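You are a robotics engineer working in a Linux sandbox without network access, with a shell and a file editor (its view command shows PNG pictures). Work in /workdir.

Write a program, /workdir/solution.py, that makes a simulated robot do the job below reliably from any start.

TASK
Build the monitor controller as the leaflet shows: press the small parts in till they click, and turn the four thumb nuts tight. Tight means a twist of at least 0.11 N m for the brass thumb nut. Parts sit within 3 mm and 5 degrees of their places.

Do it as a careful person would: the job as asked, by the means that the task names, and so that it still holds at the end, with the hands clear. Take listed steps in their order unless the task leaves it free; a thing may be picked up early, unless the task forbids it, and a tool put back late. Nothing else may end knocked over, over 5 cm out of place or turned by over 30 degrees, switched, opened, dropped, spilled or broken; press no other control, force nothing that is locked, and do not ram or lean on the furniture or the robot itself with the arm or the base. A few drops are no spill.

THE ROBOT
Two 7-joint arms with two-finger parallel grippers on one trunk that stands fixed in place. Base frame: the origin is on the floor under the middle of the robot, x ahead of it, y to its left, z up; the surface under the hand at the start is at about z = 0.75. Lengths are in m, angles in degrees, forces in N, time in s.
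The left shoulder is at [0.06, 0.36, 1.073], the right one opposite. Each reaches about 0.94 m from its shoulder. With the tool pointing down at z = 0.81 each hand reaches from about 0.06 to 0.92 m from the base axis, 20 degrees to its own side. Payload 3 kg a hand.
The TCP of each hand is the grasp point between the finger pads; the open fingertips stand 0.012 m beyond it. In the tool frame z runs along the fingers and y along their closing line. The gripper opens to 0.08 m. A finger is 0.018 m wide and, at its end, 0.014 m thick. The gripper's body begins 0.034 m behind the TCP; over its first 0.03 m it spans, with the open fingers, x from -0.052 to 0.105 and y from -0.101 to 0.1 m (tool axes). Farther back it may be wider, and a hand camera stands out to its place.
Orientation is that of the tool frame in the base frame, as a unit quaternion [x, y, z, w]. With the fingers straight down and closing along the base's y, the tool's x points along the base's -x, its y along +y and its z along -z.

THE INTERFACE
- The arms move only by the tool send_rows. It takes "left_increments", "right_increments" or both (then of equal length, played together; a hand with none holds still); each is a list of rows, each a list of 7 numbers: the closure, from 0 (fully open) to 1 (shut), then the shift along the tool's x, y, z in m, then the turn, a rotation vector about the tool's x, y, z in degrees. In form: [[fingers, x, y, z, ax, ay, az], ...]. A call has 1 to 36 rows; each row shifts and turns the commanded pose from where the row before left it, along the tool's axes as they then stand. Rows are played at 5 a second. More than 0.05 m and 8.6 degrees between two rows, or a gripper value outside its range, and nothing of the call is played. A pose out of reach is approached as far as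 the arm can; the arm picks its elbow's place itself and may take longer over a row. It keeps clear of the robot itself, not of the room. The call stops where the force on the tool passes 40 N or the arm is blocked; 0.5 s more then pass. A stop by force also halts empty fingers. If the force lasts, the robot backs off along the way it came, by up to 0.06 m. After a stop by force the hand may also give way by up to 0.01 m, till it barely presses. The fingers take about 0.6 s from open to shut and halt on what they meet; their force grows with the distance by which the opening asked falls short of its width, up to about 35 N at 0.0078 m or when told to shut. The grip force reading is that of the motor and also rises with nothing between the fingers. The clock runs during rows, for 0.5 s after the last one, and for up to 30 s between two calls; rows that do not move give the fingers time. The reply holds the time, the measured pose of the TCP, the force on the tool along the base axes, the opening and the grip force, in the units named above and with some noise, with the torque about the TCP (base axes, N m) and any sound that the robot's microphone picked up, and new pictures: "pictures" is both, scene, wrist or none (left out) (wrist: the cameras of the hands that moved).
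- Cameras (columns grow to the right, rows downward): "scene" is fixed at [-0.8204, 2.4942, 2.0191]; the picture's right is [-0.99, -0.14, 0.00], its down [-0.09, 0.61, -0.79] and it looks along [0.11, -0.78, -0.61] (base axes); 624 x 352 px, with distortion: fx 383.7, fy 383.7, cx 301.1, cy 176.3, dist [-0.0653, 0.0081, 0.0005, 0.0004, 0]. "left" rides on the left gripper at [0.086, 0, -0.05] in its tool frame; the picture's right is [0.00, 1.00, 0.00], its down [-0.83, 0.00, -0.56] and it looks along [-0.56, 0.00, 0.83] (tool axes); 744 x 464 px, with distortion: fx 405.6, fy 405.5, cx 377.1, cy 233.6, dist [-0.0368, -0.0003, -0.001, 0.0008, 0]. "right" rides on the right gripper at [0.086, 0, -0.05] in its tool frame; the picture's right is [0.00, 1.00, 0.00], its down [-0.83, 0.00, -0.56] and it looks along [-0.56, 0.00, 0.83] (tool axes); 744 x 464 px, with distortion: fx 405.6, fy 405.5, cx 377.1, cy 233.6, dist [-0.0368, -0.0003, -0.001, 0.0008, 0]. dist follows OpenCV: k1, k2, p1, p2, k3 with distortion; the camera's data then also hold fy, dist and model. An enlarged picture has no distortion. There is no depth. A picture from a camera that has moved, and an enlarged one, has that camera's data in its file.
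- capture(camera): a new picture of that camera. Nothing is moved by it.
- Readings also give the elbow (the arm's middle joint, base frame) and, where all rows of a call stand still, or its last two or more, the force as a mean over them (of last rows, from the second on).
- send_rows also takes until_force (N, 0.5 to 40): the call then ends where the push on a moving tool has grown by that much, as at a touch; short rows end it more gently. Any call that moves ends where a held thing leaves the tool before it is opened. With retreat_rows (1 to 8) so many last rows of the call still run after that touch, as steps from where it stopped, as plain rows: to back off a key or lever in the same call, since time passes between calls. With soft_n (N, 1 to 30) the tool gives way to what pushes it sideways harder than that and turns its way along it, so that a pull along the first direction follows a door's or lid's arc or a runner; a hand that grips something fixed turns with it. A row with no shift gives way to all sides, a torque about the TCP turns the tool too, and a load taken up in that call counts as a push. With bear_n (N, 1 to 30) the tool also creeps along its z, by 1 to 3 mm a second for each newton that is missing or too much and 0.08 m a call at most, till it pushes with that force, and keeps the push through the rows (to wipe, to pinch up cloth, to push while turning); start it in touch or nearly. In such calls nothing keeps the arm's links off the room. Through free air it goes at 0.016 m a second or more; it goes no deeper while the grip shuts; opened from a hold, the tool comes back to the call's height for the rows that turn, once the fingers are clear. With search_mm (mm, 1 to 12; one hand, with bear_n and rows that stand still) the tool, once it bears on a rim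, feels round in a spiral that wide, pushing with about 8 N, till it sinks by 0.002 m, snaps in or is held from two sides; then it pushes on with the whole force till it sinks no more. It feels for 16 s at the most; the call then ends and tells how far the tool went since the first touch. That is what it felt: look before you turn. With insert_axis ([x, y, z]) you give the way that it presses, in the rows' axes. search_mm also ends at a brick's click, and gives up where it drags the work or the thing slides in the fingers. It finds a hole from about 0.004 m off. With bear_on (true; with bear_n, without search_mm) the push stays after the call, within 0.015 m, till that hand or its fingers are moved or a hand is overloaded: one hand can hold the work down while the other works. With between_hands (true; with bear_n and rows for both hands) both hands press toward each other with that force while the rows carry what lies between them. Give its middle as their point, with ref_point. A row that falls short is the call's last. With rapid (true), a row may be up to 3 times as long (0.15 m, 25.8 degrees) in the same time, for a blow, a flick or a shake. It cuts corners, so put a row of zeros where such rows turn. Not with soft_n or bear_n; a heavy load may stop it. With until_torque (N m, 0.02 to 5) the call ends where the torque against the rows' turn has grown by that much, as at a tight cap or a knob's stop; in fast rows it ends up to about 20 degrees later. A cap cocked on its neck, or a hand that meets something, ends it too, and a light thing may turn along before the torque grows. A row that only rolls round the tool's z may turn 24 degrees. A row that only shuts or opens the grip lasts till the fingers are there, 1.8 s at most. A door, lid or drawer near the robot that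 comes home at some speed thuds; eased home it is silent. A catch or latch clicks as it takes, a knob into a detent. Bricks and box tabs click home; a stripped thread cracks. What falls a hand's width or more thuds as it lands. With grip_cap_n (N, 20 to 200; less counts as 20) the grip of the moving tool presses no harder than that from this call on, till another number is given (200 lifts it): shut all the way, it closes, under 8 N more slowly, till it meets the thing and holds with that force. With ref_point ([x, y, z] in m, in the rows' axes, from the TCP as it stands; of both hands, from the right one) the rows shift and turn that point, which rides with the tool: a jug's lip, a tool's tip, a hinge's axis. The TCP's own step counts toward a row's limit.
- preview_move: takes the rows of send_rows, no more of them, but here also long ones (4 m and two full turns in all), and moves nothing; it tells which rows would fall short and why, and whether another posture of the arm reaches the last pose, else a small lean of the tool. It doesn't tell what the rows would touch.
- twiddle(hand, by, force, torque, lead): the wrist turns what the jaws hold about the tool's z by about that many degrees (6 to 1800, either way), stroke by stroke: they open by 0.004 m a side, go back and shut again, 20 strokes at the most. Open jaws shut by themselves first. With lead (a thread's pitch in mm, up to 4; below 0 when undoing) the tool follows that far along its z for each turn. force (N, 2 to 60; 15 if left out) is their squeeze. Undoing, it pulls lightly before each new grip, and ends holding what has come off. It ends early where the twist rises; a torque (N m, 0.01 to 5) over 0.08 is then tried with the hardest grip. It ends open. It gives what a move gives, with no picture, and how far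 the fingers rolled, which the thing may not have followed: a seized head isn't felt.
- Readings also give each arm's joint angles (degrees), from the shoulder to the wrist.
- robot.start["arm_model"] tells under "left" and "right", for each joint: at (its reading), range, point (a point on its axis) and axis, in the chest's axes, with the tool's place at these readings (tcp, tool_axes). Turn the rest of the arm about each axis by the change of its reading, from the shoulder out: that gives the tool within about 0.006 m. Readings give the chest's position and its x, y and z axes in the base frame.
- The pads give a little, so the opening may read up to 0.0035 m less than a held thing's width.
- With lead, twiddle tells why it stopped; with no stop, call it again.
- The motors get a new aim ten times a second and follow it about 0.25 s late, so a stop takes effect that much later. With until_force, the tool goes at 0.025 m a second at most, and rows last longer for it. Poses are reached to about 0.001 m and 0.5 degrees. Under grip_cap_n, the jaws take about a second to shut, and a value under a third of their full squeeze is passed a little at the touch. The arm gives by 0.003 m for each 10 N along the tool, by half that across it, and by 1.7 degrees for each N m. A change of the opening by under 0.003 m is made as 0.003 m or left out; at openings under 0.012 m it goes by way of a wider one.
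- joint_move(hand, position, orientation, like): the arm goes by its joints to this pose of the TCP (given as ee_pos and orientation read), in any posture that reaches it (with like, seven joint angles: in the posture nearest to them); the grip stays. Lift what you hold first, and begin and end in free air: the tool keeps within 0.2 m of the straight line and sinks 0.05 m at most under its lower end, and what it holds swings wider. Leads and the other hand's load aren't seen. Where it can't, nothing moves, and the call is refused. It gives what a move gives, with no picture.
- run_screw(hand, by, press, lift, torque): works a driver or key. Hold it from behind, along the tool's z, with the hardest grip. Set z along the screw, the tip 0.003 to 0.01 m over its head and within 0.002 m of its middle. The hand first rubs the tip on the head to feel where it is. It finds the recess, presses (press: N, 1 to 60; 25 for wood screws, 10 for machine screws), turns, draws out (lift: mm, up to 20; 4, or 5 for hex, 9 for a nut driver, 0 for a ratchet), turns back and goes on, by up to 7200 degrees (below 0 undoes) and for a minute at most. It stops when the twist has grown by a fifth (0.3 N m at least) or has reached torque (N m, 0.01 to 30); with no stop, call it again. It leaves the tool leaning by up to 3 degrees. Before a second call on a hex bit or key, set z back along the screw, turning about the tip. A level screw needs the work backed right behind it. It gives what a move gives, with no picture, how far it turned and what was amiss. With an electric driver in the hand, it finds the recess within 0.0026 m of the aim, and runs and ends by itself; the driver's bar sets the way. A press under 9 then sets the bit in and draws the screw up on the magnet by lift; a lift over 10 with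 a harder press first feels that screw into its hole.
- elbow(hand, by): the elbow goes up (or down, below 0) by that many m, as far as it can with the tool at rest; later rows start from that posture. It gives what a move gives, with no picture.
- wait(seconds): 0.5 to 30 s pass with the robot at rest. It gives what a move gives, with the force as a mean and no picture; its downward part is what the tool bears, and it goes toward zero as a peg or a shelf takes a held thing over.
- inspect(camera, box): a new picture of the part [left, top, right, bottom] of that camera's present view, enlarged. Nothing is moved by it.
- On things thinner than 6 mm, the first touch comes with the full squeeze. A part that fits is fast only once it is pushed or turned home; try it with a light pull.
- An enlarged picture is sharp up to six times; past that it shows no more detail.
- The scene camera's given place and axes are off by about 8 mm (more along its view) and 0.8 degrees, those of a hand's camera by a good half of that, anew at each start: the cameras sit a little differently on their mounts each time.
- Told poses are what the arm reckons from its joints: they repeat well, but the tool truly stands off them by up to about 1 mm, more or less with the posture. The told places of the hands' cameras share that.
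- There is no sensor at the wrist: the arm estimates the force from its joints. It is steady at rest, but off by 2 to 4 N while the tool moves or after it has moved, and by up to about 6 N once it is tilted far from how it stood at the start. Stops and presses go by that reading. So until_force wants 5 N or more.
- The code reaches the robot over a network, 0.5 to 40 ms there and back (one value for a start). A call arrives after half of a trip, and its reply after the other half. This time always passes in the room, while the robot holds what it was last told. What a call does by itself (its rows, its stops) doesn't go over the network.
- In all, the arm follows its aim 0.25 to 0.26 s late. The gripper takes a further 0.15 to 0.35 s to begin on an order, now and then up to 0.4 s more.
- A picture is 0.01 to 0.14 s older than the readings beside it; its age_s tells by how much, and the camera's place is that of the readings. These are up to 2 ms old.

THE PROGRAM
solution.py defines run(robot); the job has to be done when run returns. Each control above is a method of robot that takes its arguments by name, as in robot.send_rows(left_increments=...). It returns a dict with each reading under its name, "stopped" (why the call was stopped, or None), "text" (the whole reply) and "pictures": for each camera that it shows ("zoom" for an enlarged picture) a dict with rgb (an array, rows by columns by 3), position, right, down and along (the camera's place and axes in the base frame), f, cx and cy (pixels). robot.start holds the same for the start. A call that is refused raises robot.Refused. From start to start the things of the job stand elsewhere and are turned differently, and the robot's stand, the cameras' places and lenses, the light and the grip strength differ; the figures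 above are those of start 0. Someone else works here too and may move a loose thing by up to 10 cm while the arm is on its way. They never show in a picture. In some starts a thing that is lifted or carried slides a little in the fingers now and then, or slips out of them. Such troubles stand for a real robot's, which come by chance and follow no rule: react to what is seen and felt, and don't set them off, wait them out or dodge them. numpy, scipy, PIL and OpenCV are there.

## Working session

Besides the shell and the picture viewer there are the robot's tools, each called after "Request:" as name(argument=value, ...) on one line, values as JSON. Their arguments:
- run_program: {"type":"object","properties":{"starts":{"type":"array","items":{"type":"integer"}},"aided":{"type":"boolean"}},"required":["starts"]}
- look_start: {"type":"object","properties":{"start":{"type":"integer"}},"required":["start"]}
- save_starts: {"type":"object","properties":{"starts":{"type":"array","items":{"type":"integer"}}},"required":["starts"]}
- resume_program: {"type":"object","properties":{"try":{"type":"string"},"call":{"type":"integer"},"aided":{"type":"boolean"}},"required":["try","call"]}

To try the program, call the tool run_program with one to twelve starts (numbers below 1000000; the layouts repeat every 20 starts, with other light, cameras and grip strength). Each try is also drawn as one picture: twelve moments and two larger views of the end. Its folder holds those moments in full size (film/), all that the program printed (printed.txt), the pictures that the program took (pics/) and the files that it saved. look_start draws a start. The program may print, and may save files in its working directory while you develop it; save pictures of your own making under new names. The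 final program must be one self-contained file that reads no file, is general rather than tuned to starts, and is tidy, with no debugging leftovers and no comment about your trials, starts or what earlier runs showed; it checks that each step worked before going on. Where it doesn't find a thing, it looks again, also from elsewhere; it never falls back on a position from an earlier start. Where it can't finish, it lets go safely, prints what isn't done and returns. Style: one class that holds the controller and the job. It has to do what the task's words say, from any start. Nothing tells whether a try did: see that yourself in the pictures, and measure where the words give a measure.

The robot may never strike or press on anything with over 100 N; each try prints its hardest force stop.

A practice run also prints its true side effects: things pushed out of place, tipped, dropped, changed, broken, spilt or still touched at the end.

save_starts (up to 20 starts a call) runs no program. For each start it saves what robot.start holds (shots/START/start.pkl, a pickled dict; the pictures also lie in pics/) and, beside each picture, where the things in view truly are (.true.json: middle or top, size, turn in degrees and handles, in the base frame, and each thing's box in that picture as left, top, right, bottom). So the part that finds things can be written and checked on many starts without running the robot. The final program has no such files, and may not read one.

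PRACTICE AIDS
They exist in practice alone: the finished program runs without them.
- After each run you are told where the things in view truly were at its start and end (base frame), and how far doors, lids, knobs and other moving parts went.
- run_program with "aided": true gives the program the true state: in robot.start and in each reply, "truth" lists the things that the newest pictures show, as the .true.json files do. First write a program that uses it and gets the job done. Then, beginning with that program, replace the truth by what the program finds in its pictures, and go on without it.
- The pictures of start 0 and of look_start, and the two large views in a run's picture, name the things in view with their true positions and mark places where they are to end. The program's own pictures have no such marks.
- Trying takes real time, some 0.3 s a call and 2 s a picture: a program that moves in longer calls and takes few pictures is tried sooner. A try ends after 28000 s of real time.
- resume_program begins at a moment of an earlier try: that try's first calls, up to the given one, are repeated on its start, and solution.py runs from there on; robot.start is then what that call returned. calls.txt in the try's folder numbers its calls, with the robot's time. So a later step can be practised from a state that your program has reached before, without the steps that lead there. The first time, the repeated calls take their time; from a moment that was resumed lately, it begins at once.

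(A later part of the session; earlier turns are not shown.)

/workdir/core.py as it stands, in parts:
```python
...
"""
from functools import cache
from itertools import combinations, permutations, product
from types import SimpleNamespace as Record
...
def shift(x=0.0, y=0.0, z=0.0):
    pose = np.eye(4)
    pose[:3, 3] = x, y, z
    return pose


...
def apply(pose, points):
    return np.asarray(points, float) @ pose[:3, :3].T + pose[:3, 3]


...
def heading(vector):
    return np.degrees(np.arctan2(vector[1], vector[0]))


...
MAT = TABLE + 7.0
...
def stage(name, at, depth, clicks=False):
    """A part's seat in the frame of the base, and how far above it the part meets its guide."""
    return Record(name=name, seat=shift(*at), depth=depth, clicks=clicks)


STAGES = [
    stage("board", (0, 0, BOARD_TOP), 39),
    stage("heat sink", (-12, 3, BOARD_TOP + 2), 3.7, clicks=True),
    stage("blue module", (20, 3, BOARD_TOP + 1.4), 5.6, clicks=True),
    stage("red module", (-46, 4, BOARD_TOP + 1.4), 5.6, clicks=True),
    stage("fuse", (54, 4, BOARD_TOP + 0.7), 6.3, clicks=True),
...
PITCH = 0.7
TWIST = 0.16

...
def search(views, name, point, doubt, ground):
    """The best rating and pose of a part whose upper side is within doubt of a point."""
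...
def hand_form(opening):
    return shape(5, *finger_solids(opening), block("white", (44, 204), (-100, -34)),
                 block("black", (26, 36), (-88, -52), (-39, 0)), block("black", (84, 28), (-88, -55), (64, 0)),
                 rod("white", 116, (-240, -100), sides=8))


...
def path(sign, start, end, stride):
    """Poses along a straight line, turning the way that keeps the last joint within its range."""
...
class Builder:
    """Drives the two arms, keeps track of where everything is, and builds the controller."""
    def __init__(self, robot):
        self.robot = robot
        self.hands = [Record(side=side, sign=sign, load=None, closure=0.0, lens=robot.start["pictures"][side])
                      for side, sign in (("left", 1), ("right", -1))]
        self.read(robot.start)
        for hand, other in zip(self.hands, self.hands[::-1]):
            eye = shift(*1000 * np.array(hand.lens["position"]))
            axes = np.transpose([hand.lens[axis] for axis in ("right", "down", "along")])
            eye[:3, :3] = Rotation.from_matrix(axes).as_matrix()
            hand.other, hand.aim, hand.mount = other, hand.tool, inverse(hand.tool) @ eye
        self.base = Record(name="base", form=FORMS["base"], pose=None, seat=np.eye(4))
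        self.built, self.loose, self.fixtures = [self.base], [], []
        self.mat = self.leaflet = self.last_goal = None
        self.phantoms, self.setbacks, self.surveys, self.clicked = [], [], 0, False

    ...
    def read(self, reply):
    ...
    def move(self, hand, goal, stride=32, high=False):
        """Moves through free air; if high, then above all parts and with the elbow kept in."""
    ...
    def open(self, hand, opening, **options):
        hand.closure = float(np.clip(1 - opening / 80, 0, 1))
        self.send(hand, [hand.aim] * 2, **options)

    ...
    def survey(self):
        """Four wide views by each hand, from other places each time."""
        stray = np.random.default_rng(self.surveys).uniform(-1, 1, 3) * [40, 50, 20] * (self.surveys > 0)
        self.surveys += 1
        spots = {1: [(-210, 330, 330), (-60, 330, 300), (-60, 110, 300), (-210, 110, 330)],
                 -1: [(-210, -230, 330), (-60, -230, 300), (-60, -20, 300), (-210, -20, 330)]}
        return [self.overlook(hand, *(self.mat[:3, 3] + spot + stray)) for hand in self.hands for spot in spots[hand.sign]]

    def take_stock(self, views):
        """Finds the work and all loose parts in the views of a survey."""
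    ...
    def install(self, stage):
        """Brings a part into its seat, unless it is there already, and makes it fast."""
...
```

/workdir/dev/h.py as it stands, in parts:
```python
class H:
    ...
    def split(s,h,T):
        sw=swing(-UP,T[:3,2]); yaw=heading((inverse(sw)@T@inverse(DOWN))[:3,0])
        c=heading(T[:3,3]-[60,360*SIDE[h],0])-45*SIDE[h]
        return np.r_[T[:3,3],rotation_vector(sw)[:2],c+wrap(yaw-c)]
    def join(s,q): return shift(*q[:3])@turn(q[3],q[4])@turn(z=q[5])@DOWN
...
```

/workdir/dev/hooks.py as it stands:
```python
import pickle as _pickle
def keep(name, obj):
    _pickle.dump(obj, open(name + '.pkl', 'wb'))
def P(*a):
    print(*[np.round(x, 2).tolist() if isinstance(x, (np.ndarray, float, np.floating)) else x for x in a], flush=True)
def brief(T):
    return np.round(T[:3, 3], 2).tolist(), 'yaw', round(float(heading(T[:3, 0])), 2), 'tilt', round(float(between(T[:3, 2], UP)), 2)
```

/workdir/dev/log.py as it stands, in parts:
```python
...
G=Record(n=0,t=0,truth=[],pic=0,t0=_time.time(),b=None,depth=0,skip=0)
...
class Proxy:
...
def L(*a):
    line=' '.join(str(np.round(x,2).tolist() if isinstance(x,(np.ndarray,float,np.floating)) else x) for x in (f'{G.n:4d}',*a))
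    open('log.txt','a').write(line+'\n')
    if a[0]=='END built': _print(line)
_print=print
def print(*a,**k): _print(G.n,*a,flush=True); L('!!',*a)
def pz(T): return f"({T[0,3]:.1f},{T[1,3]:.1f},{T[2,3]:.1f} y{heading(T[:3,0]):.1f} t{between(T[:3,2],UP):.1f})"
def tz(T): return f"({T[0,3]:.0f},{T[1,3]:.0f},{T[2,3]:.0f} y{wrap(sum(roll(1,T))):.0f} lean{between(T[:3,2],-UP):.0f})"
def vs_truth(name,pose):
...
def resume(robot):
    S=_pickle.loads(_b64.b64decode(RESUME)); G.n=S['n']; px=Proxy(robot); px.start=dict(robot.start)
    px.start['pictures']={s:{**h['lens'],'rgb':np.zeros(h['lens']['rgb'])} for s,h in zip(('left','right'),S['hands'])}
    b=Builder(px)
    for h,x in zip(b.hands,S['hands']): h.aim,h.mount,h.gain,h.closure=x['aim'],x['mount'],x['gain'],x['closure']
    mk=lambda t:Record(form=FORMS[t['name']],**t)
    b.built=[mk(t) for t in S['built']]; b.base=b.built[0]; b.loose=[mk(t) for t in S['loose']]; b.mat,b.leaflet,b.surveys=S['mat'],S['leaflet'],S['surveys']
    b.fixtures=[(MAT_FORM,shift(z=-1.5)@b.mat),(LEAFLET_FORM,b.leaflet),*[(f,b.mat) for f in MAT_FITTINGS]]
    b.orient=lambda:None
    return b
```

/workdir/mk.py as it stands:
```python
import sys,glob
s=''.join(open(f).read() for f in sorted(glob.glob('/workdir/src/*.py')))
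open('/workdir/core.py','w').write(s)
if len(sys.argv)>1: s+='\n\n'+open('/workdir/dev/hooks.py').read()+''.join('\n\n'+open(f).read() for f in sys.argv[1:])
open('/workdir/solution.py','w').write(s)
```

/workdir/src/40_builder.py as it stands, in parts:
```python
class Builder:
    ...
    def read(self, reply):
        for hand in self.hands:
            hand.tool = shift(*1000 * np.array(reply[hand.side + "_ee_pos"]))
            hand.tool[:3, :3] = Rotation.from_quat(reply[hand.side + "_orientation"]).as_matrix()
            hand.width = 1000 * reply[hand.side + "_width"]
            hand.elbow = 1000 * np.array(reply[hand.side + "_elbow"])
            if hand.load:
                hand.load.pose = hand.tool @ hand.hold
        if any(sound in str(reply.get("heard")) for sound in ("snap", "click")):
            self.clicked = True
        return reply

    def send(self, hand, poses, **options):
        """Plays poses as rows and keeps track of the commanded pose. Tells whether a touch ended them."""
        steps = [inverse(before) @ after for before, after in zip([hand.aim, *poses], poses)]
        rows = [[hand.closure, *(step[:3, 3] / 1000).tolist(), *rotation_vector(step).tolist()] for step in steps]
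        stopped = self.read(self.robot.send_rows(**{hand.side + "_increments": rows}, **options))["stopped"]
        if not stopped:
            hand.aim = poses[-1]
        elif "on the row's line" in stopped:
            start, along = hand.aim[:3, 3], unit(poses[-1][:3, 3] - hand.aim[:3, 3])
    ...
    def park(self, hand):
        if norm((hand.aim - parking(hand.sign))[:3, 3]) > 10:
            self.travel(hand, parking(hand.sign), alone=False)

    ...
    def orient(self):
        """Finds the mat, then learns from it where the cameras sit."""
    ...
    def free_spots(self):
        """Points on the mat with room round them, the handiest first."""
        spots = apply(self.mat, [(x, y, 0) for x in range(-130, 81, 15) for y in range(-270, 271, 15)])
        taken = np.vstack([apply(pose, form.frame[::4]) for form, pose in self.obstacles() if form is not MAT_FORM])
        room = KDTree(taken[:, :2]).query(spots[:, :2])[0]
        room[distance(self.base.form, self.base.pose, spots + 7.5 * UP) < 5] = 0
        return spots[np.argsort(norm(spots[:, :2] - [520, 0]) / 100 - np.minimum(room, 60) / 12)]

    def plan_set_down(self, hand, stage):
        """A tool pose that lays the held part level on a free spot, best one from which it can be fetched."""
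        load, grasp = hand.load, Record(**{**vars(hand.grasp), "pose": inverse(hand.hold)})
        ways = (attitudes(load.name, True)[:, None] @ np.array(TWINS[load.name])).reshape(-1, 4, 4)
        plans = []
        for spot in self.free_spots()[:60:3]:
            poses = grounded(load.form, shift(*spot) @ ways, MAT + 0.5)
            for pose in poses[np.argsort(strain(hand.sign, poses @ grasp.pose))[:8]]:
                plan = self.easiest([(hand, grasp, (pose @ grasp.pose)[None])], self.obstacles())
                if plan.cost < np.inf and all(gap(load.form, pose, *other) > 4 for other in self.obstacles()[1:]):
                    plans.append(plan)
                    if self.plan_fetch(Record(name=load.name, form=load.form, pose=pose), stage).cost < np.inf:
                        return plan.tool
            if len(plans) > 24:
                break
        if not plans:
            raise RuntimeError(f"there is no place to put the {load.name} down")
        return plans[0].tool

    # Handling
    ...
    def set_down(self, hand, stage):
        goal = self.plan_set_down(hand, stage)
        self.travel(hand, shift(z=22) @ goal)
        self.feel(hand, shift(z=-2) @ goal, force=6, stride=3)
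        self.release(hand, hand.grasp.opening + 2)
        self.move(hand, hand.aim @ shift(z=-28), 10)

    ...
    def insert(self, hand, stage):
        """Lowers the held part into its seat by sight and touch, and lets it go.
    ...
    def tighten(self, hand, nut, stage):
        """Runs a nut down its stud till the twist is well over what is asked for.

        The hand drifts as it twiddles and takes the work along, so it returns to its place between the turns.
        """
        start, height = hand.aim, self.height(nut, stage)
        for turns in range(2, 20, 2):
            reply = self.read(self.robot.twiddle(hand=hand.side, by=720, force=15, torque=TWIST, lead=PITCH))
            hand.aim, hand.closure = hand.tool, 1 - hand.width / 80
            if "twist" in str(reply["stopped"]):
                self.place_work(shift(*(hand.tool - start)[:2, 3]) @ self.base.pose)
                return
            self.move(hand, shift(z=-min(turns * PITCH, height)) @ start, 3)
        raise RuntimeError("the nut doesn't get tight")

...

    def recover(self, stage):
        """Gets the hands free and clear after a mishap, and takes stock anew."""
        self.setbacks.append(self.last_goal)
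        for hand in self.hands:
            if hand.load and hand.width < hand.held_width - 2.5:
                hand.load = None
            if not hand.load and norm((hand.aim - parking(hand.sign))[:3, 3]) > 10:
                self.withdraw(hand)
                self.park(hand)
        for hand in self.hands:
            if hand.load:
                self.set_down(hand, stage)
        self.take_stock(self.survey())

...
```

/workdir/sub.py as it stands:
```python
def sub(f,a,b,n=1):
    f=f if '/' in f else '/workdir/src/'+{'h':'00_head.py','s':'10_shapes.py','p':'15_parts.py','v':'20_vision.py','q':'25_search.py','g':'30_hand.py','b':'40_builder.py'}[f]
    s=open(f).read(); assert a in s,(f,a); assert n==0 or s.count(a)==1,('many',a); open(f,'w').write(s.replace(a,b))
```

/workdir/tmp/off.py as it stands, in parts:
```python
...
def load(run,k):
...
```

Request:
resume_program(try="runs/039_start7", call=605, aided=true)

```text
start 7: the program ran to its end; ended at 1016 s after 25 calls; force stops 0; side effects: none; picture: runs/041_start7/film.png
truly, at the start (base frame, m): steel controller base middle [0.599, -0.001, 0.784], turned -90.0 degrees; green controller board middle [0.481, 0.002, 0.764], turned -115.0 degrees; white spacer middle [0.619, 0.417, 0.764], turned -129.0 degrees; white spacer middle [0.566, 0.426, 0.764], turned -112.0 degrees; white spacer middle [0.746, 0.258, 0.771], turned 70.0 degrees; white spacer middle [0.658, 0.138, 0.771], turned 43.0 degrees; clear cover middle [0.616, 0.26, 0.767], turned -90.0 degrees; black heat sink middle [0.486, 0.115, 0.766], turned 43.0 degrees; blue audio module middle [0.626, -0.124, 0.76], turned 161.0 degrees; orange fuse middle [0.731, 0.041, 0.76], turned 43.0 degrees; brass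 thumb nut middle [0.755, -0.154, 0.763], turned 131.0 degrees; brass thumb nut middle [0.535, -0.199, 0.763], turned 12.0 degrees; brass thumb nut middle [0.643, -0.195, 0.763], turned -15.0 degrees; brass thumb nut middle [0.69, -0.266, 0.763], turned -117.0 degrees; blue kit board middle [0.598, 0.045, 0.758], turned -90.0 degrees
truly, at the end (base frame, m): steel controller base middle [0.6, 0.0, 0.784], turned -90.0 degrees; green controller board middle [0.6, 0.0, 0.779], turned -90.0 degrees; white spacer middle [0.579, -0.064, 0.788], turned 141.0 degrees; white spacer middle [0.622, -0.063, 0.788], turned -145.0 degrees; white spacer middle [0.622, 0.062, 0.788], turned 11.0 degrees; white spacer middle [0.578, 0.062, 0.788], turned 31.0 degrees; clear cover middle [0.599, 0.0, 0.803], turned -90.0 degrees; black heat sink middle [0.603, 0.012, 0.784], turned 90.0 degrees; red firmware module middle [0.603, 0.046, 0.786], turned 90.0 degrees; blue audio module middle [0.603, -0.02, 0.786], turned 90.0 degrees; orange fuse middle [0.604, -0.054, 0.784], turned 91.0 degrees; yellow voltage jumper middle [0.62, -0.042, 0.786], turned 90.0 degrees; brass thumb nut middle [0.578, 0.063, 0.811], turned -12.0 degrees; blue kit board middle [0.598, 0.045, 0.758], turned -90.0 degrees; leaflet middle [0.89, 0.04, 0.883], turned -90.0 degrees
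0.2, -0.2, 0.4] 0.0156 42.1 -93.8 [('steel', -89.0, 784.0), ('brass', 20.0, 811.0)] None None
4 [0.39, 0.1, 0.16] [-0.3, -0.9, -0.3] 0.0156 41.8 -96.1 [('steel', -89.0, 784.0), ('brass', 18.0, 811.0)] None None
5 [0.41, -0.05, 0.08] [-1.7, -2.5, 0.8] 0.0156 42.3 -97.9 [('steel', -89.0, 784.0), ('brass', 16.0, 811.0)] None None
6 [0.4, 0.11, 0.14] [-0.3, -2.2, -0.1] 0.0156 41.9 -99.8 [('steel', -89.0, 784.0), ('brass', 14.0, 811.0)] None None
7 [0.11, 0.08, 0.25] [-0.3, -0.2, -0.3] 0.0156 42.0 -101.9 [('steel', -89.0, 784.0), ('brass', 12.0, 811.0)] None None
8 [0.27, 0.02, 0.16] [-1.1, -1.8, -0.5] 0.0156 41.5 -103.6 [('steel', -89.0, 784.0), ('brass', 11.0, 811.0)] None None
9 [0.36, 0.16, 0.08] [-0.8, -1.3, 0.1] 0.0156 41.7 -105.9 [('steel', -89.0, 784.0), ('brass', 9.0, 811.0)] None None
10 [0.13, 0.13, -0.02] [0.0, -1.3, -0.2] 0.0156 41.5 -107.7 [('steel', -89.0, 784.0), ('brass', 7.0, 811.0)] None None
11 [0.08, 0.01, 0.29] [-0.9, -1.2, 0.5] 0.0156 41.8 -110.0 [('steel', -89.0, 784.0), ('brass', 5.0, 811.0)] None None
12 [0.01, -0.18, 0.21] [-2.5, -0.2, -1.4] 0.0156 42.0 -112.0 [('steel', -89.0, 784.0), ('brass', 3.0, 811.0)] None None
13 [0.28, 0.05, 0.22] [-2.9, -1.3, -0.1] 0.0159 42.4 -113.8 [('steel', -89.0, 784.0), ('brass', 2.0, 811.0)] None None
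14 [0.06, -0.02, 0.26] [-2.7, -0.5, 0.4] 0.0159 41.8 -115.9 [('steel', -90.0, 784.0), ('brass', 0.0, 811.0)] None None
15 [0.1, 0.13, 0.31] [-1.4, -1.4, 0.5] 0.0159 41.6 -117.7 [('steel', -90.0, 784.0), ('brass', -2.0, 811.0)] None None
16 [0.04, -0.03, 0.23] [-1.7, -1.0, -0.8] 0.0159 42.1 -119.8 [('steel', -90.0, 784.0), ('brass', -3.0, 811.0)] None None
17 [0.27, 0.1, 0.09] [-1.2, -1.6, 0.6] 0.0159 42.2 -121.8 [('steel', -90.0, 784.0), ('brass', -5.0, 811.0)] None None
18 [0.2, 0.22, 0.13] [-0.6, -0.5, -0.6] 0.0159 41.9 -123.8 [('steel', -90.0, 784.0), ('brass', -7.0, 811.0)] None None
19 [0.35, 0.3, 0.13] [-0.3, -1.7, -1.0] 0.0159 42.2 -125.7 [('steel', -90.0, 784.0), ('brass', -9.0, 811.0)] None None
20 [0.19, 0.1, 0.26] [-1.4, -0.7, -0.4] 0.0159 42.0 -127.7 [('steel', -90.0, 784.0), ('brass', -10.0, 811.0)] None None
21 [0.46, 0.19, 0.06] [-0.7, -1.9, -0.1] 0.0159 41.9 -129.7 [('steel', -90.0, 784.0), ('brass', -11.0, 811.0)] None None
open [0.3, 0.12, -0.01] [-0.9, -1.0, -0.4] 0.026 0.1 -130.2 [('steel', -90.0, 784.0), ('brass', -12.0, 811.0)] None None
{'name': 'brass thumb nut', 'centre': [0.578, 0.063, 0.811], 'size': [0.018, 0.018, 0.012], 'yaw': -12.0, 'tilt': 0, 'foot_top_z': [0.805, 0.817]}
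```

```bash
cd /workdir && head -8 runs/041_start7/printed.txt | cut -c1-200; cat > dev/t6.py <<'EOF'
def run(robot):
    px=Proxy(robot); r=robot.start
    side='right' if r['right_ee_pos'][2]<0.9 else 'left'
    def rows(R,**o): return px.send_rows(**{side+'_increments':R},**o)
    out=open('t6.txt','w')
    def show(tag,r):
        tr=[(t['name'][:5],t['yaw'],round(t['centre'][2]*1000,1)) for t in G.truth if ('nut' in t['name'] and t['centre'][2]>0.8) or 'base' in t['name']]
        T=np.array([px.wait(seconds=0.5)[side+'_wrist_torque'][2] for _ in range(24)])
        T2=[px.wait(seconds=3)[side+'_wrist_torque'][2] for _ in range(2)] if tag in('open','shut') else ''
        _print(tag,T.mean().round(3),T.std().round(3),T2,r[side+'_width'],round(heading(Rotation.from_quat(r[side+'_orientation']).as_matrix()[:,0]),1),tr,r.get('heard'),r['stopped'],file=out,flush=True)
    Z=[0]*6
    c=1-r[side+'_width']/0.08
    show('open',rows([[c,*Z]]*3,pictures='wrist'))
    show('shut',rows([[1,*Z]]*6,grip_cap_n=200,pictures='wrist'))
    for k in range(14):
        show(k,rows([[1,0,0,0,0,0,2.0 if k<2 else 5.0]]*(1 if k<3 else 2)+[[1,*Z]]*2,pictures='wrist'))
    show('open',rows([[c,*Z]]*5,pictures='wrist'))
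EOF
python3 mk.py dev/log.py dev/t6.py
```

```text
open [0.37, 0.09, 0.07] [-0.8, -1.7, -0.9] 0.026 0.0 -86.3 [('steel', -89.0, 784.0), ('brass', 27.0, 811.0)] None None
shut [0.34, 0.1, 0.08] [-0.7, -1.6, -0.9] 0.0156 41.7 -86.3 [('steel', -89.0, 784.0), ('brass', 27.0, 811.0)] None None
0 [0.28, -0.02, 0.22] [-1.8, -1.1, 0.3] 0.0156 42.4 -87.9 [('steel', -89.0, 784.0), ('brass', 25.0, 811.0)] None None
1 [0.27, 0.15, 0.16] [0.1, -1.4, -0.4] 0.0156 41.9 -89.8 [('steel', -89.0, 784.0), ('brass', 24.0, 811.0)] None None
2 [0.25, 0.18, 0.2] [0.2, -0.9, -0.7] 0.0156 42.4 -91.8 [('steel', -89.0, 784.0), ('brass', 22.0, 811.0)] None None
3 [0.22, 0.17, 0.12] [0.2, -0.2, 0.4] 0.0156 42.1 -93.8 [('steel', -89.0, 784.0), ('brass', 20.0, 811.0)] None None
4 [0.39, 0.1, 0.16] [-0.3, -0.9, -0.3] 0.0156 41.8 -96.1 [('steel', -89.0, 784.0), ('brass', 18.0, 811.0)] None None
5 [0.41, -0.05, 0.08] [-1.7, -2.5, 0.8] 0.0156 42.3 -97.9 [('steel', -89.0, 784.0), ('brass', 16.0, 811.0)] None None
```

Request:
resume_program(try="runs/039_start7", call=605, aided=true)

```text
start 7: the program ran to its end; ended at 1447 s after 431 calls; force stops 0; side effects: none; picture: runs/042_start7/film.png
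truly, at the start (base frame, m): steel controller base middle [0.599, -0.001, 0.784], turned -90.0 degrees; green controller board middle [0.481, 0.002, 0.764], turned -115.0 degrees; white spacer middle [0.619, 0.417, 0.764], turned -129.0 degrees; white spacer middle [0.566, 0.426, 0.764], turned -112.0 degrees; white spacer middle [0.746, 0.258, 0.771], turned 70.0 degrees; white spacer middle [0.658, 0.138, 0.771], turned 43.0 degrees; clear cover middle [0.616, 0.26, 0.767], turned -90.0 degrees; black heat sink middle [0.486, 0.115, 0.766], turned 43.0 degrees; blue audio module middle [0.626, -0.124, 0.76], turned 161.0 degrees; orange fuse middle [0.731, 0.041, 0.76], turned 43.0 degrees; brass thumb nut middle [0.755, -0.154, 0.763], turned 131.0 degrees; brass thumb nut middle [0.535, -0.199, 0.763], turned 12.0 degrees; brass thumb nut middle [0.643, -0.195, 0.763], turned -15.0 degrees; brass thumb nut middle [0.69, -0.266, 0.763], turned -117.0 degrees; blue kit board middle [0.598, 0.045, 0.758], turned -90.0 degrees
truly, at the end (base frame, m): steel controller base middle [0.599, -0.001, 0.784], turned -90.0 degrees; green controller board middle [0.599, -0.001, 0.779], turned -90.0 degrees; white spacer middle [0.577, -0.064, 0.788], turned 141.0 degrees; white spacer middle [0.621, -0.064, 0.788], turned -145.0 degrees; white spacer middle [0.621, 0.062, 0.788], turned 11.0 degrees; white spacer middle [0.577, 0.062, 0.788], turned 30.0 degrees; clear cover middle [0.598, -0.001, 0.803], turned -90.0 degrees; black heat sink middle [0.602, 0.011, 0.784], turned 90.0 degrees; red firmware module middle [0.603, 0.045, 0.786], turned 90.0 degrees; blue audio module middle [0.602, -0.021, 0.786], turned 90.0 degrees; orange fuse middle [0.603, -0.055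, 0.784], turned 91.0 degrees; yellow voltage jumper middle [0.619, -0.043, 0.786], turned 90.0 degrees; brass thumb nut middle [0.577, 0.062, 0.811], turned -15.0 degrees; brass thumb nut middle [0.643, -0.195, 0.763], turned -15.0 degrees; blue kit board middle [0.598, 0.045, 0.758], turned -90.0 degrees; leaflet middle [0.89, 0.04, 0.883], turned -90.0 degrees
```

```bash
cd /workdir && cat runs/042_start7/t6.txt
```

```text
open 0.076 0.006 [0.08, 0.09] 0.026 -86.3 [('steel', -89.0, 784.0), ('brass', 27.0, 811.0)] None None
shut 0.108 0.025 [0.14, 0.1] 0.0156 -86.3 [('steel', -89.0, 784.0), ('brass', 27.0, 811.0)] None None
0 0.059 0.035  0.0156 -87.7 [('steel', -89.0, 784.0), ('brass', 25.0, 811.0)] None None
1 0.023 0.024  0.0156 -89.8 [('steel', -89.0, 784.0), ('brass', 23.0, 811.0)] None None
2 0.059 0.021  0.0156 -94.8 [('steel', -89.0, 784.0), ('brass', 19.0, 811.0)] None None
3 0.032 0.037  0.0156 -104.7 [('steel', -90.0, 784.0), ('brass', 10.0, 811.0)] None None
4 0.172 0.043  0.0159 -114.8 [('steel', -90.0, 784.0), ('brass', 1.0, 811.0)] None None
5 0.179 0.039  0.0159 -124.8 [('steel', -90.0, 784.0), ('brass', -8.0, 811.0)] None None
6 0.19 0.026  0.0161 -134.8 [('steel', -90.0, 784.0), ('brass', -12.0, 811.0)] None None
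7 0.042 0.024  0.0166 -144.8 [('steel', -90.0, 784.0), ('brass', -14.0, 811.0)] None None
8 0.068 0.031  0.0166 -155.2 [('steel', -90.0, 784.0), ('brass', -14.0, 811.0)] None None
9 -0.08 0.016  0.0159 -165.2 [('steel', -90.0, 784.0), ('brass', -14.0, 811.0)] None None
10 0.161 0.031  0.0159 -174.8 [('steel', -90.0, 784.0), ('brass', -12.0, 811.0)] None None
11 -0.006 0.027  0.0164 175.0 [('steel', -90.0, 784.0), ('brass', -16.0, 811.0)] None None
12 0.063 0.031  0.0166 164.9 [('steel', -90.0, 784.0), ('brass', -17.0, 811.0)] None None
13 -0.095 0.033  0.0164 154.8 [('steel', -90.0, 784.0), ('brass', -17.0, 811.0)] None None
open -0.074 0.005 [-0.07, -0.07] 0.0265 154.8 [('steel', -90.0, 784.0), ('brass', -15.0, 811.0)] None None
```

```bash
cd /workdir && cat > dev/t6.py <<'EOF'
def run(robot):
    px=Proxy(robot); r=robot.start
    side='right' if r['right_ee_pos'][2]<0.9 else 'left'
    out=open('t6.txt','w')
    def show(tag,r):
        px.capture(camera=side)
        tr=[(t['name'][:5],t['yaw'],np.round(np.array(t['centre'])*1000,1).tolist()) for t in G.truth if ('nut' in t['name'] and t['centre'][2]>0.8) or 'base' in t['name']]
        _print(tag,r['t'],r[side+'_ee_pos'],tr,r.get('heard'),r['stopped'],[l for l in r['text'].split('\n') if not l.startswith(('left','right','chest','t:','truth'))][:6],file=out,flush=True)
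    show('start',r)
    for tq in (0.11,0.11,0.16,0.16,0.16,0.2,0.2,0.25,0.3,0.5):
        show(tq,px.twiddle(hand=side,by=360,force=15,torque=tq,lead=0.7))
EOF
python3 mk.py dev/log.py dev/t6.py
```

```text
(no output)
```

Request:
resume_program(try="runs/039_start7", call=605, aided=true)

```text
start 7: the program ran to its end; ended at 1265 s after 21 calls; force stops 0; side effects: none; picture: runs/043_start7/film.png
truly, at the start (base frame, m): steel controller base middle [0.599, -0.001, 0.784], turned -90.0 degrees; green controller board middle [0.481, 0.002, 0.764], turned -115.0 degrees; white spacer middle [0.619, 0.417, 0.764], turned -129.0 degrees; white spacer middle [0.566, 0.426, 0.764], turned -112.0 degrees; white spacer middle [0.746, 0.258, 0.771], turned 70.0 degrees; white spacer middle [0.658, 0.138, 0.771], turned 43.0 degrees; clear cover middle [0.616, 0.26, 0.767], turned -90.0 degrees; black heat sink middle [0.486, 0.115, 0.766], turned 43.0 degrees; blue audio module middle [0.626, -0.124, 0.76], turned 161.0 degrees; orange fuse middle [0.731, 0.041, 0.76], turned 43.0 degrees; brass thumb nut middle [0.755, -0.154, 0.763], turned 131.0 degrees; brass thumb nut middle [0.535, -0.199, 0.763], turned 12.0 degrees; brass thumb nut middle [0.643, -0.195, 0.763], turned -15.0 degrees; brass thumb nut middle [0.69, -0.266, 0.763], turned -117.0 degrees; blue kit board middle [0.598, 0.045, 0.758], turned -90.0 degrees
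truly, at the end (base frame, m): steel controller base middle [0.6, 0.001, 0.784], turned -89.0 degrees; green controller board middle [0.599, 0.001, 0.779], turned -90.0 degrees; white spacer middle [0.622, -0.062, 0.788], turned -145.0 degrees; white spacer middle [0.621, 0.063, 0.788], turned 12.0 degrees; white spacer middle [0.577, 0.063, 0.788], turned 31.0 degrees; clear cover middle [0.599, 0.001, 0.803], turned -89.0 degrees; black heat sink middle [0.602, 0.013, 0.784], turned 90.0 degrees; red firmware module middle [0.603, 0.047, 0.786], turned 90.0 degrees; blue audio module middle [0.602, -0.019, 0.786], turned 90.0 degrees; orange fuse middle [0.603, -0.053, 0.784], turned 91.0 degrees; yellow voltage jumper middle [0.62, -0.041, 0.786], turned 91.0 degrees; brass thumb nut middle [0.577, 0.064, 0.811], turned -9.0 degrees; blue kit board middle [0.598, 0.045, 0.758], turned -90.0 degrees; leaflet middle [0.89, 0.04, 0.883], turned -90.0 degrees
```

```bash
cd /workdir && cat runs/043_start7/t6.txt | cut -c1-420
```

```text
start 981.0 [0.578, 0.0617, 0.8229] [('steel', -89.0, [600.0, 0.0, 784.0]), ('brass', 27.0, [578.0, 63.0, 811.0])] None the twist at the wrist rose to the torque asked for ['fingers rolled: 51.0', 'strokes: 2', 'stopped: the twist at the wrist rose to the torque asked for']
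0.11 993.7 [0.5779, 0.0618, 0.823] [('steel', -89.0, [600.0, 0.0, 784.0]), ('brass', 24.0, [578.0, 63.0, 811.0])] None the twist at the wrist rose to the torque asked for ['fingers rolled: 2.0', 'strokes: 2', 'stopped: the twist at the wrist rose to the torque asked for']
0.11 1005.8 [0.5779, 0.0619, 0.8231] [('steel', -89.0, [600.0, 0.0, 784.0]), ('brass', 23.0, [578.0, 63.0, 811.0])] None the twist at the wrist rose to the torque asked for ['fingers rolled: 2.0', 'strokes: 2', 'stopped: the twist at the wrist rose to the torque asked for']
0.16 1018.5 [0.5778, 0.0618, 0.8232] [('steel', -89.0, [600.0, 0.0, 784.0]), ('brass', 22.0, [577.0, 63.0, 811.0])] None the twist at the wrist rose to the torque asked for ['fingers rolled: 1.0', 'strokes: 2', 'stopped: the twist at the wrist rose to the torque asked for']
0.16 1059.8 [0.5775, 0.0618, 0.8231] [('steel', -89.0, [600.0, 0.0, 784.0]), ('brass', 12.0, [577.0, 63.0, 811.0])] None the twist at the wrist rose to the torque asked for ['fingers rolled: 175.0', 'strokes: 6', 'stopped: the twist at the wrist rose to the torque asked for']
0.16 1072.0 [0.5775, 0.0618, 0.8233] [('steel', -89.0, [600.0, 0.0, 784.0]), ('brass', 12.0, [577.0, 63.0, 811.0])] None the twist at the wrist rose to the torque asked for ['fingers rolled: 2.0', 'strokes: 2', 'stopped: the twist at the wrist rose to the torque asked for']
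0.2 1118.4 [0.577, 0.0613, 0.8228] [('steel', -89.0, [600.0, 1.0, 784.0]), ('brass', 9.0, [577.0, 64.0, 811.0])] None None ['fingers rolled: 360.0', 'strokes: 6']
0.2 1156.8 [0.5775, 0.0629, 0.8222] [('steel', -90.0, [600.0, 1.0, 784.0]), ('brass', 8.0, [577.0, 64.0, 811.0])] None the twist at the wrist rose to the torque asked for ['fingers rolled: 204.0', 'strokes: 5', 'stopped: the twist at the wrist rose to the torque asked for']
0.25 1185.0 [0.5775, 0.0629, 0.8222] [('steel', -90.0, [600.0, 1.0, 784.0]), ('brass', 7.0, [577.0, 63.0, 811.0])] None the twist at the wrist rose to the torque asked for ['fingers rolled: 222.0', 'strokes: 4', 'stopped: the twist at the wrist rose to the torque asked for']
0.3 1227.7 [0.5767, 0.0629, 0.8223] [('steel', -89.0, [599.0, 1.0, 784.0]), ('brass', 5.0, [576.0, 63.0, 811.0])] None None ['fingers rolled: 360.0', 'strokes: 6']
0.5 1265.0 [0.5768, 0.0629, 0.8226] [('steel', -89.0, [600.0, 1.0, 784.0]), ('brass', -9.0, [577.0, 64.0, 811.0])] None it turns too hard, or the strokes slip, at about 0.42 N m ['fingers rolled: 156.0', 'strokes: 5', 'stopped: it turns too hard, or the strokes slip, at about 0.42 N m']
```

```bash
cd /workdir && cat > dev/t6.py <<'EOF'
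def run(robot):
    px=Proxy(robot); r=robot.start
    b=Builder.__new__(Builder); b.robot=px
    side='right' if r['right_ee_pos'][2]<0.9 else 'left'
    h=Record(side=side,sign=-1 if side=='right' else 1,load=None,closure=1-r[side+'_width']/0.08); b.hands=[h]; b.read(r); h.aim=home=h.tool
    out=open('t6.txt','w')
    def show(tag,r):
        px.capture(camera=side); b.read(r); h.aim,h.closure=h.tool,1-h.width/80
        tr=[(t['name'][:5],t['yaw'],np.round(np.array(t['centre'])*1000,1).tolist()) for t in G.truth if ('nut' in t['name'] and t['centre'][2]>0.8) or 'base' in t['name']]
        _print(tag,r['t'],round(_time.time()-G.t0),r[side+'_ee_pos'],tr,r.get('heard'),[l for l in r['text'].split('\n') if not l.startswith(('left','right','chest','t:','truth'))][:6],file=out,flush=True)
    for f,tq in ((15,.25),(35,.25),(60,.25))*2:
        show('undo',px.twiddle(hand=side,by=-150,force=60))
        b.move(h,home,3)
        show((f,tq),px.twiddle(hand=side,by=720,force=f,torque=tq,lead=0.7))
        b.move(h,home,3)
EOF
python3 mk.py dev/log.py dev/t6.py
```

```text
(no output)
```

Request:
resume_program(try="runs/039_start7", call=605, aided=true)

```text
start 7: the program ran to its end; ended at 1253 s after 36 calls; force stops 0; side effects: none; picture: runs/044_start7/film.png
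truly, at the start (base frame, m): steel controller base middle [0.599, -0.001, 0.784], turned -90.0 degrees; green controller board middle [0.481, 0.002, 0.764], turned -115.0 degrees; white spacer middle [0.619, 0.417, 0.764], turned -129.0 degrees; white spacer middle [0.566, 0.426, 0.764], turned -112.0 degrees; white spacer middle [0.746, 0.258, 0.771], turned 70.0 degrees; white spacer middle [0.658, 0.138, 0.771], turned 43.0 degrees; clear cover middle [0.616, 0.26, 0.767], turned -90.0 degrees; black heat sink middle [0.486, 0.115, 0.766], turned 43.0 degrees; blue audio module middle [0.626, -0.124, 0.76], turned 161.0 degrees; orange fuse middle [0.731, 0.041, 0.76], turned 43.0 degrees; brass thumb nut middle [0.755, -0.154, 0.763], turned 131.0 degrees; brass thumb nut middle [0.535, -0.199, 0.763], turned 12.0 degrees; brass thumb nut middle [0.643, -0.195, 0.763], turned -15.0 degrees; brass thumb nut middle [0.69, -0.266, 0.763], turned -117.0 degrees; blue kit board middle [0.598, 0.045, 0.758], turned -90.0 degrees
truly, at the end (base frame, m): steel controller base middle [0.601, 0.0, 0.784], turned -90.0 degrees; green controller board middle [0.6, 0.0, 0.779], turned -91.0 degrees; white spacer middle [0.623, 0.063, 0.788], turned 10.0 degrees; white spacer middle [0.58, 0.063, 0.788], turned 31.0 degrees; clear cover middle [0.601, 0.0, 0.803], turned -90.0 degrees; black heat sink middle [0.604, 0.012, 0.784], turned 89.0 degrees; red firmware module middle [0.605, 0.046, 0.786], turned 89.0 degrees; blue audio module middle [0.603, -0.02, 0.786], turned 89.0 degrees; brass thumb nut middle [0.579, 0.064, 0.811], turned 7.0 degrees; blue kit board middle [0.598, 0.045, 0.758], turned -90.0 degrees; leaflet middle [0.89, 0.04, 0.883], turned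 -90.0 degrees
```

```bash
cd /workdir && cat runs/044_start7/t6.txt | cut -c1-420
```

```text
undo 993.2 47 [0.5779, 0.0616, 0.8229] [('steel', -89.0, [600.0, 0.0, 784.0]), ('brass', 28.0, [578.0, 63.0, 811.0])] None ['fingers rolled: -2.0', 'strokes: 2', 'stopped: it turns too hard, or the strokes slip, at about 0.27 N m']
(15, 0.25) 1031.2 110 [0.576, 0.0619, 0.8226] [('steel', -89.0, [599.0, 0.0, 784.0]), ('brass', 18.0, [576.0, 63.0, 811.0])] None ['fingers rolled: 249.0', 'strokes: 5', 'stopped: the twist at the wrist rose to the torque asked for']
undo 1048.5 145 [0.5778, 0.0631, 0.8239] [('steel', -89.0, [600.0, 1.0, 784.0]), ('brass', 174.0, [577.0, 64.0, 811.0])] None ['fingers rolled: -150.0', 'strokes: 3']
(35, 0.25) 1078.8 193 [0.5791, 0.0624, 0.8226] [('steel', -90.0, [601.0, 1.0, 784.0]), ('brass', 8.0, [579.0, 64.0, 811.0])] None ['fingers rolled: 184.0', 'strokes: 4', 'stopped: the twist at the wrist rose to the torque asked for']
undo 1092.8 218 [0.5777, 0.0614, 0.8227] [('steel', -89.0, [600.0, 1.0, 784.0]), ('brass', 26.0, [577.0, 64.0, 811.0])] None ['fingers rolled: -8.0', 'strokes: 2', 'stopped: it turns too hard, or the strokes slip, at about 0.27 N m']
(60, 0.25) 1106.7 244 [0.5774, 0.0612, 0.8227] [('steel', -89.0, [600.0, 1.0, 784.0]), ('brass', 14.0, [577.0, 64.0, 811.0])] None ['fingers rolled: 2.0', 'strokes: 2', 'stopped: the twist at the wrist rose to the torque asked for']
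undo 1124.0 284 [0.5777, 0.0625, 0.8224] [('steel', -89.0, [600.0, 1.0, 784.0]), ('brass', 172.0, [576.0, 64.0, 811.0])] None ['fingers rolled: -150.0', 'strokes: 3']
(15, 0.25) 1178.2 379 [0.5774, 0.0628, 0.8225] [('steel', -89.0, [600.0, 1.0, 784.0]), ('brass', 6.0, [577.0, 63.0, 811.0])] None ['fingers rolled: 422.0', 'strokes: 6', 'stopped: the twist at the wrist rose to the torque asked for']
undo 1194.8 406 [0.5775, 0.0614, 0.8226] [('steel', -89.0, [600.0, 1.0, 784.0]), ('brass', 25.0, [577.0, 63.0, 811.0])] None ['fingers rolled: -38.0', 'strokes: 2', 'stopped: it turns too hard, or the strokes slip, at about 0.26 N m']
(35, 0.25) 1208.8 429 [0.5781, 0.0617, 0.8226] [('steel', -89.0, [601.0, 1.0, 784.0]), ('brass', 10.0, [578.0, 64.0, 811.0])] None ['fingers rolled: 1.0', 'strokes: 2', 'stopped: the twist at the wrist rose to the torque asked for']
undo 1226.5 463 [0.5775, 0.0639, 0.8237] [('steel', -89.0, [600.0, 1.0, 784.0]), ('brass', 172.0, [576.0, 64.0, 811.0])] None ['fingers rolled: -150.0', 'strokes: 3']
(60, 0.25) 1248.8 498 [0.5778, 0.0634, 0.8223] [('steel', -90.0, [601.0, 0.0, 784.0]), ('brass', 7.0, [579.0, 64.0, 811.0])] None ['fingers rolled: 148.0', 'strokes: 3', 'stopped: the twist at the wrist rose to the torque asked for']
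```

```bash
cd /workdir && cat > tmp/e2.py <<'EOF'
import sys; sys.path.insert(0,'/workdir')
from sub import sub
sub('p','TWIST = 0.16','TWIST = 0.22')
sub('h','from functools import cache\n','import re\nfrom functools import cache\n')
sub('b','''by=720, force=15, torque=TWIST, lead=PITCH))
            hand.aim, hand.closure = hand.tool, 1 - hand.width / 80
            if "twist" in str(reply["stopped"]):
''','''by=720, force=35, torque=TWIST, lead=PITCH))
            hand.aim, hand.closure = hand.tool, 1 - hand.width / 80
            stalled = re.search(r"about ([\\d.]+) N m", str(reply["stopped"]))
            if "torque asked for" in str(reply["stopped"]) or stalled and float(stalled[1]) > 0.75 * TWIST:
''')
sub('b','''        if not plans:
            raise RuntimeError(f"there is no place to put the {load.name} down")
        return plans[0].tool
''','''        if plans:
            return plans[0].tool
        tool = shift(*(self.free_spots()[0] - apply(load.pose, load.form.middle))) @ hand.tool
        corners = np.vstack([apply(hand.hold, load.form.corners), hand_form(round(hand.width)).corners])
        return shift(z=MAT + 0.5 - apply(tool, corners)[:, 2].min()) @ tool
''')
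sub('b','''    def recover(self, stage):
        """Gets the hands free and clear after a mishap, and takes stock anew."""
        self.setbacks.append(self.last_goal)
        for hand in self.hands:
''','''    def free_hands(self, stage):
        """Gets the hands clear; what they hold is laid on the mat."""
        for hand in self.hands:
''')
s=open('/workdir/src/40_builder.py').read()
i=s.index("        for hand in self.hands:\n            if hand.load:\n                self.set_down(hand, stage)")
s=s[:i]+'''        for hand in self.hands:
            if hand.load:
                self.set_down(hand, stage)
                self.park(hand)

    def persist(self, step, stage):
        """Tries a step again and again, each time after a fresh look round. Tells whether it worked."""
        for attempt in range(8):
            try:
                step(stage, attempt > 0)
                return True
            except (RuntimeError, self.robot.Refused) as mishap:
                print(f"Trouble with the {stage.name}: {mishap}")
                self.setbacks.append(self.last_goal)
        return False

    def build(self):
        self.orient()
'''
print(s[i-900:])
EOF
sed -i '/^s=open/,$d' tmp/e2.py && python3 tmp/e2.py && tail -45 src/40_builder.py
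```

```text
        elif stage.name == "nut":
            plan = self.plan_pick(thing, top_grasps("nut"))
            if plan.cost == np.inf:
                raise RuntimeError("no hand can turn the nut")
            self.take(thing, plan)
            hand = plan.hand
        if stage.name == "nut":
            self.tighten(hand, thing, stage)
        self.move(hand, shift(z=30) @ hand.aim, 8)
        if stage.clicks and not self.clicked:
            hand = self.press(thing, stage)
        self.confirm(hand, thing, stage)

    def free_hands(self, stage):
        """Gets the hands clear; what they hold is laid on the mat."""
        for hand in self.hands:
            if hand.load and hand.width < hand.held_width - 2.5:
                hand.load = None
            if not hand.load and norm((hand.aim - parking(hand.sign))[:3, 3]) > 10:
                self.withdraw(hand)
                self.park(hand)
        for hand in self.hands:
            if hand.load:
                self.set_down(hand, stage)
        self.take_stock(self.survey())

    def build(self):
        self.orient()
        for stage in STAGES[len(self.built) - 1:]:
            for attempt in range(8):
                try:
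                    if attempt:
                        self.recover(stage)
                    self.install(stage)
                    break
                except (RuntimeError, self.robot.Refused) as mishap:
                    print(f"Trouble with the {stage.name}: {mishap}")
            else:
                break
        for hand in self.hands:
            self.park(hand)


def run(robot):
    Builder(robot).build()
```

```bash
cd /workdir && cat > tmp/e3.py <<'EOF'
import sys; sys.path.insert(0,'/workdir')
from sub import sub
s=open('/workdir/src/40_builder.py').read()
i=s.index("        for hand in self.hands:\n            if hand.load:\n                self.set_down(hand, stage)")
s=s[:i]+'''        for hand in self.hands:
            if hand.load:
                self.set_down(hand, stage)
                self.park(hand)

    def recover(self, stage):
        """Starts afresh after a mishap."""
        self.setbacks.append(self.last_goal)
        self.free_hands(stage)
        if self.fixtures:
            self.take_stock(self.survey())

    def build(self):
        mishaps, failures = (RuntimeError, ValueError, self.robot.Refused), 0
        while len(self.built) <= len(STAGES) and failures < 8:
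            stage = STAGES[len(self.built) - 1]
            try:
                if failures:
                    self.recover(stage)
                if not self.fixtures:
                    self.orient()
                self.install(stage)
                failures = 0
            except mishaps as mishap:
                print(f"Trouble with the {stage.name}: {mishap}")
                failures += 1
        for _ in range(3):
            try:
                self.free_hands(stage)
                break
            except mishaps as mishap:
                print(f"Trouble in getting the hands clear: {mishap}")
        undone = [stage.name for stage in STAGES[len(self.built) - 1:]]
        print("Not built in: " + ", ".join(undone) if undone else "The controller is built.")


def run(robot):
    Builder(robot).build()
'''
open('/workdir/src/40_builder.py','w').write(s)
sub('b','''        self.mat = self.leaflet = self.last_goal = None
''','''        self.mat = self.leaflet = None
        self.last_goal = self.hands[0], self.hands[0].aim
''')
sub('dev/log.py',"    b.orient=lambda:None\n","")
sub('dev/log.py',"def print(*a,**k): _print(G.n,*a,flush=True); L('!!',*a)","def print(*a,**k):\n    L('!!',*a)\n    if 'is built' not in a[0]: _print(G.n,*[x[:110] for x in a],flush=True)")
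EOF
python3 tmp/e3.py && python3 mk.py dev/log.py && python3 -m pyflakes core.py 2>/dev/null; python3 -c "import ast;ast.parse(open('/workdir/solution.py').read())"
```

```text
(no output)
```

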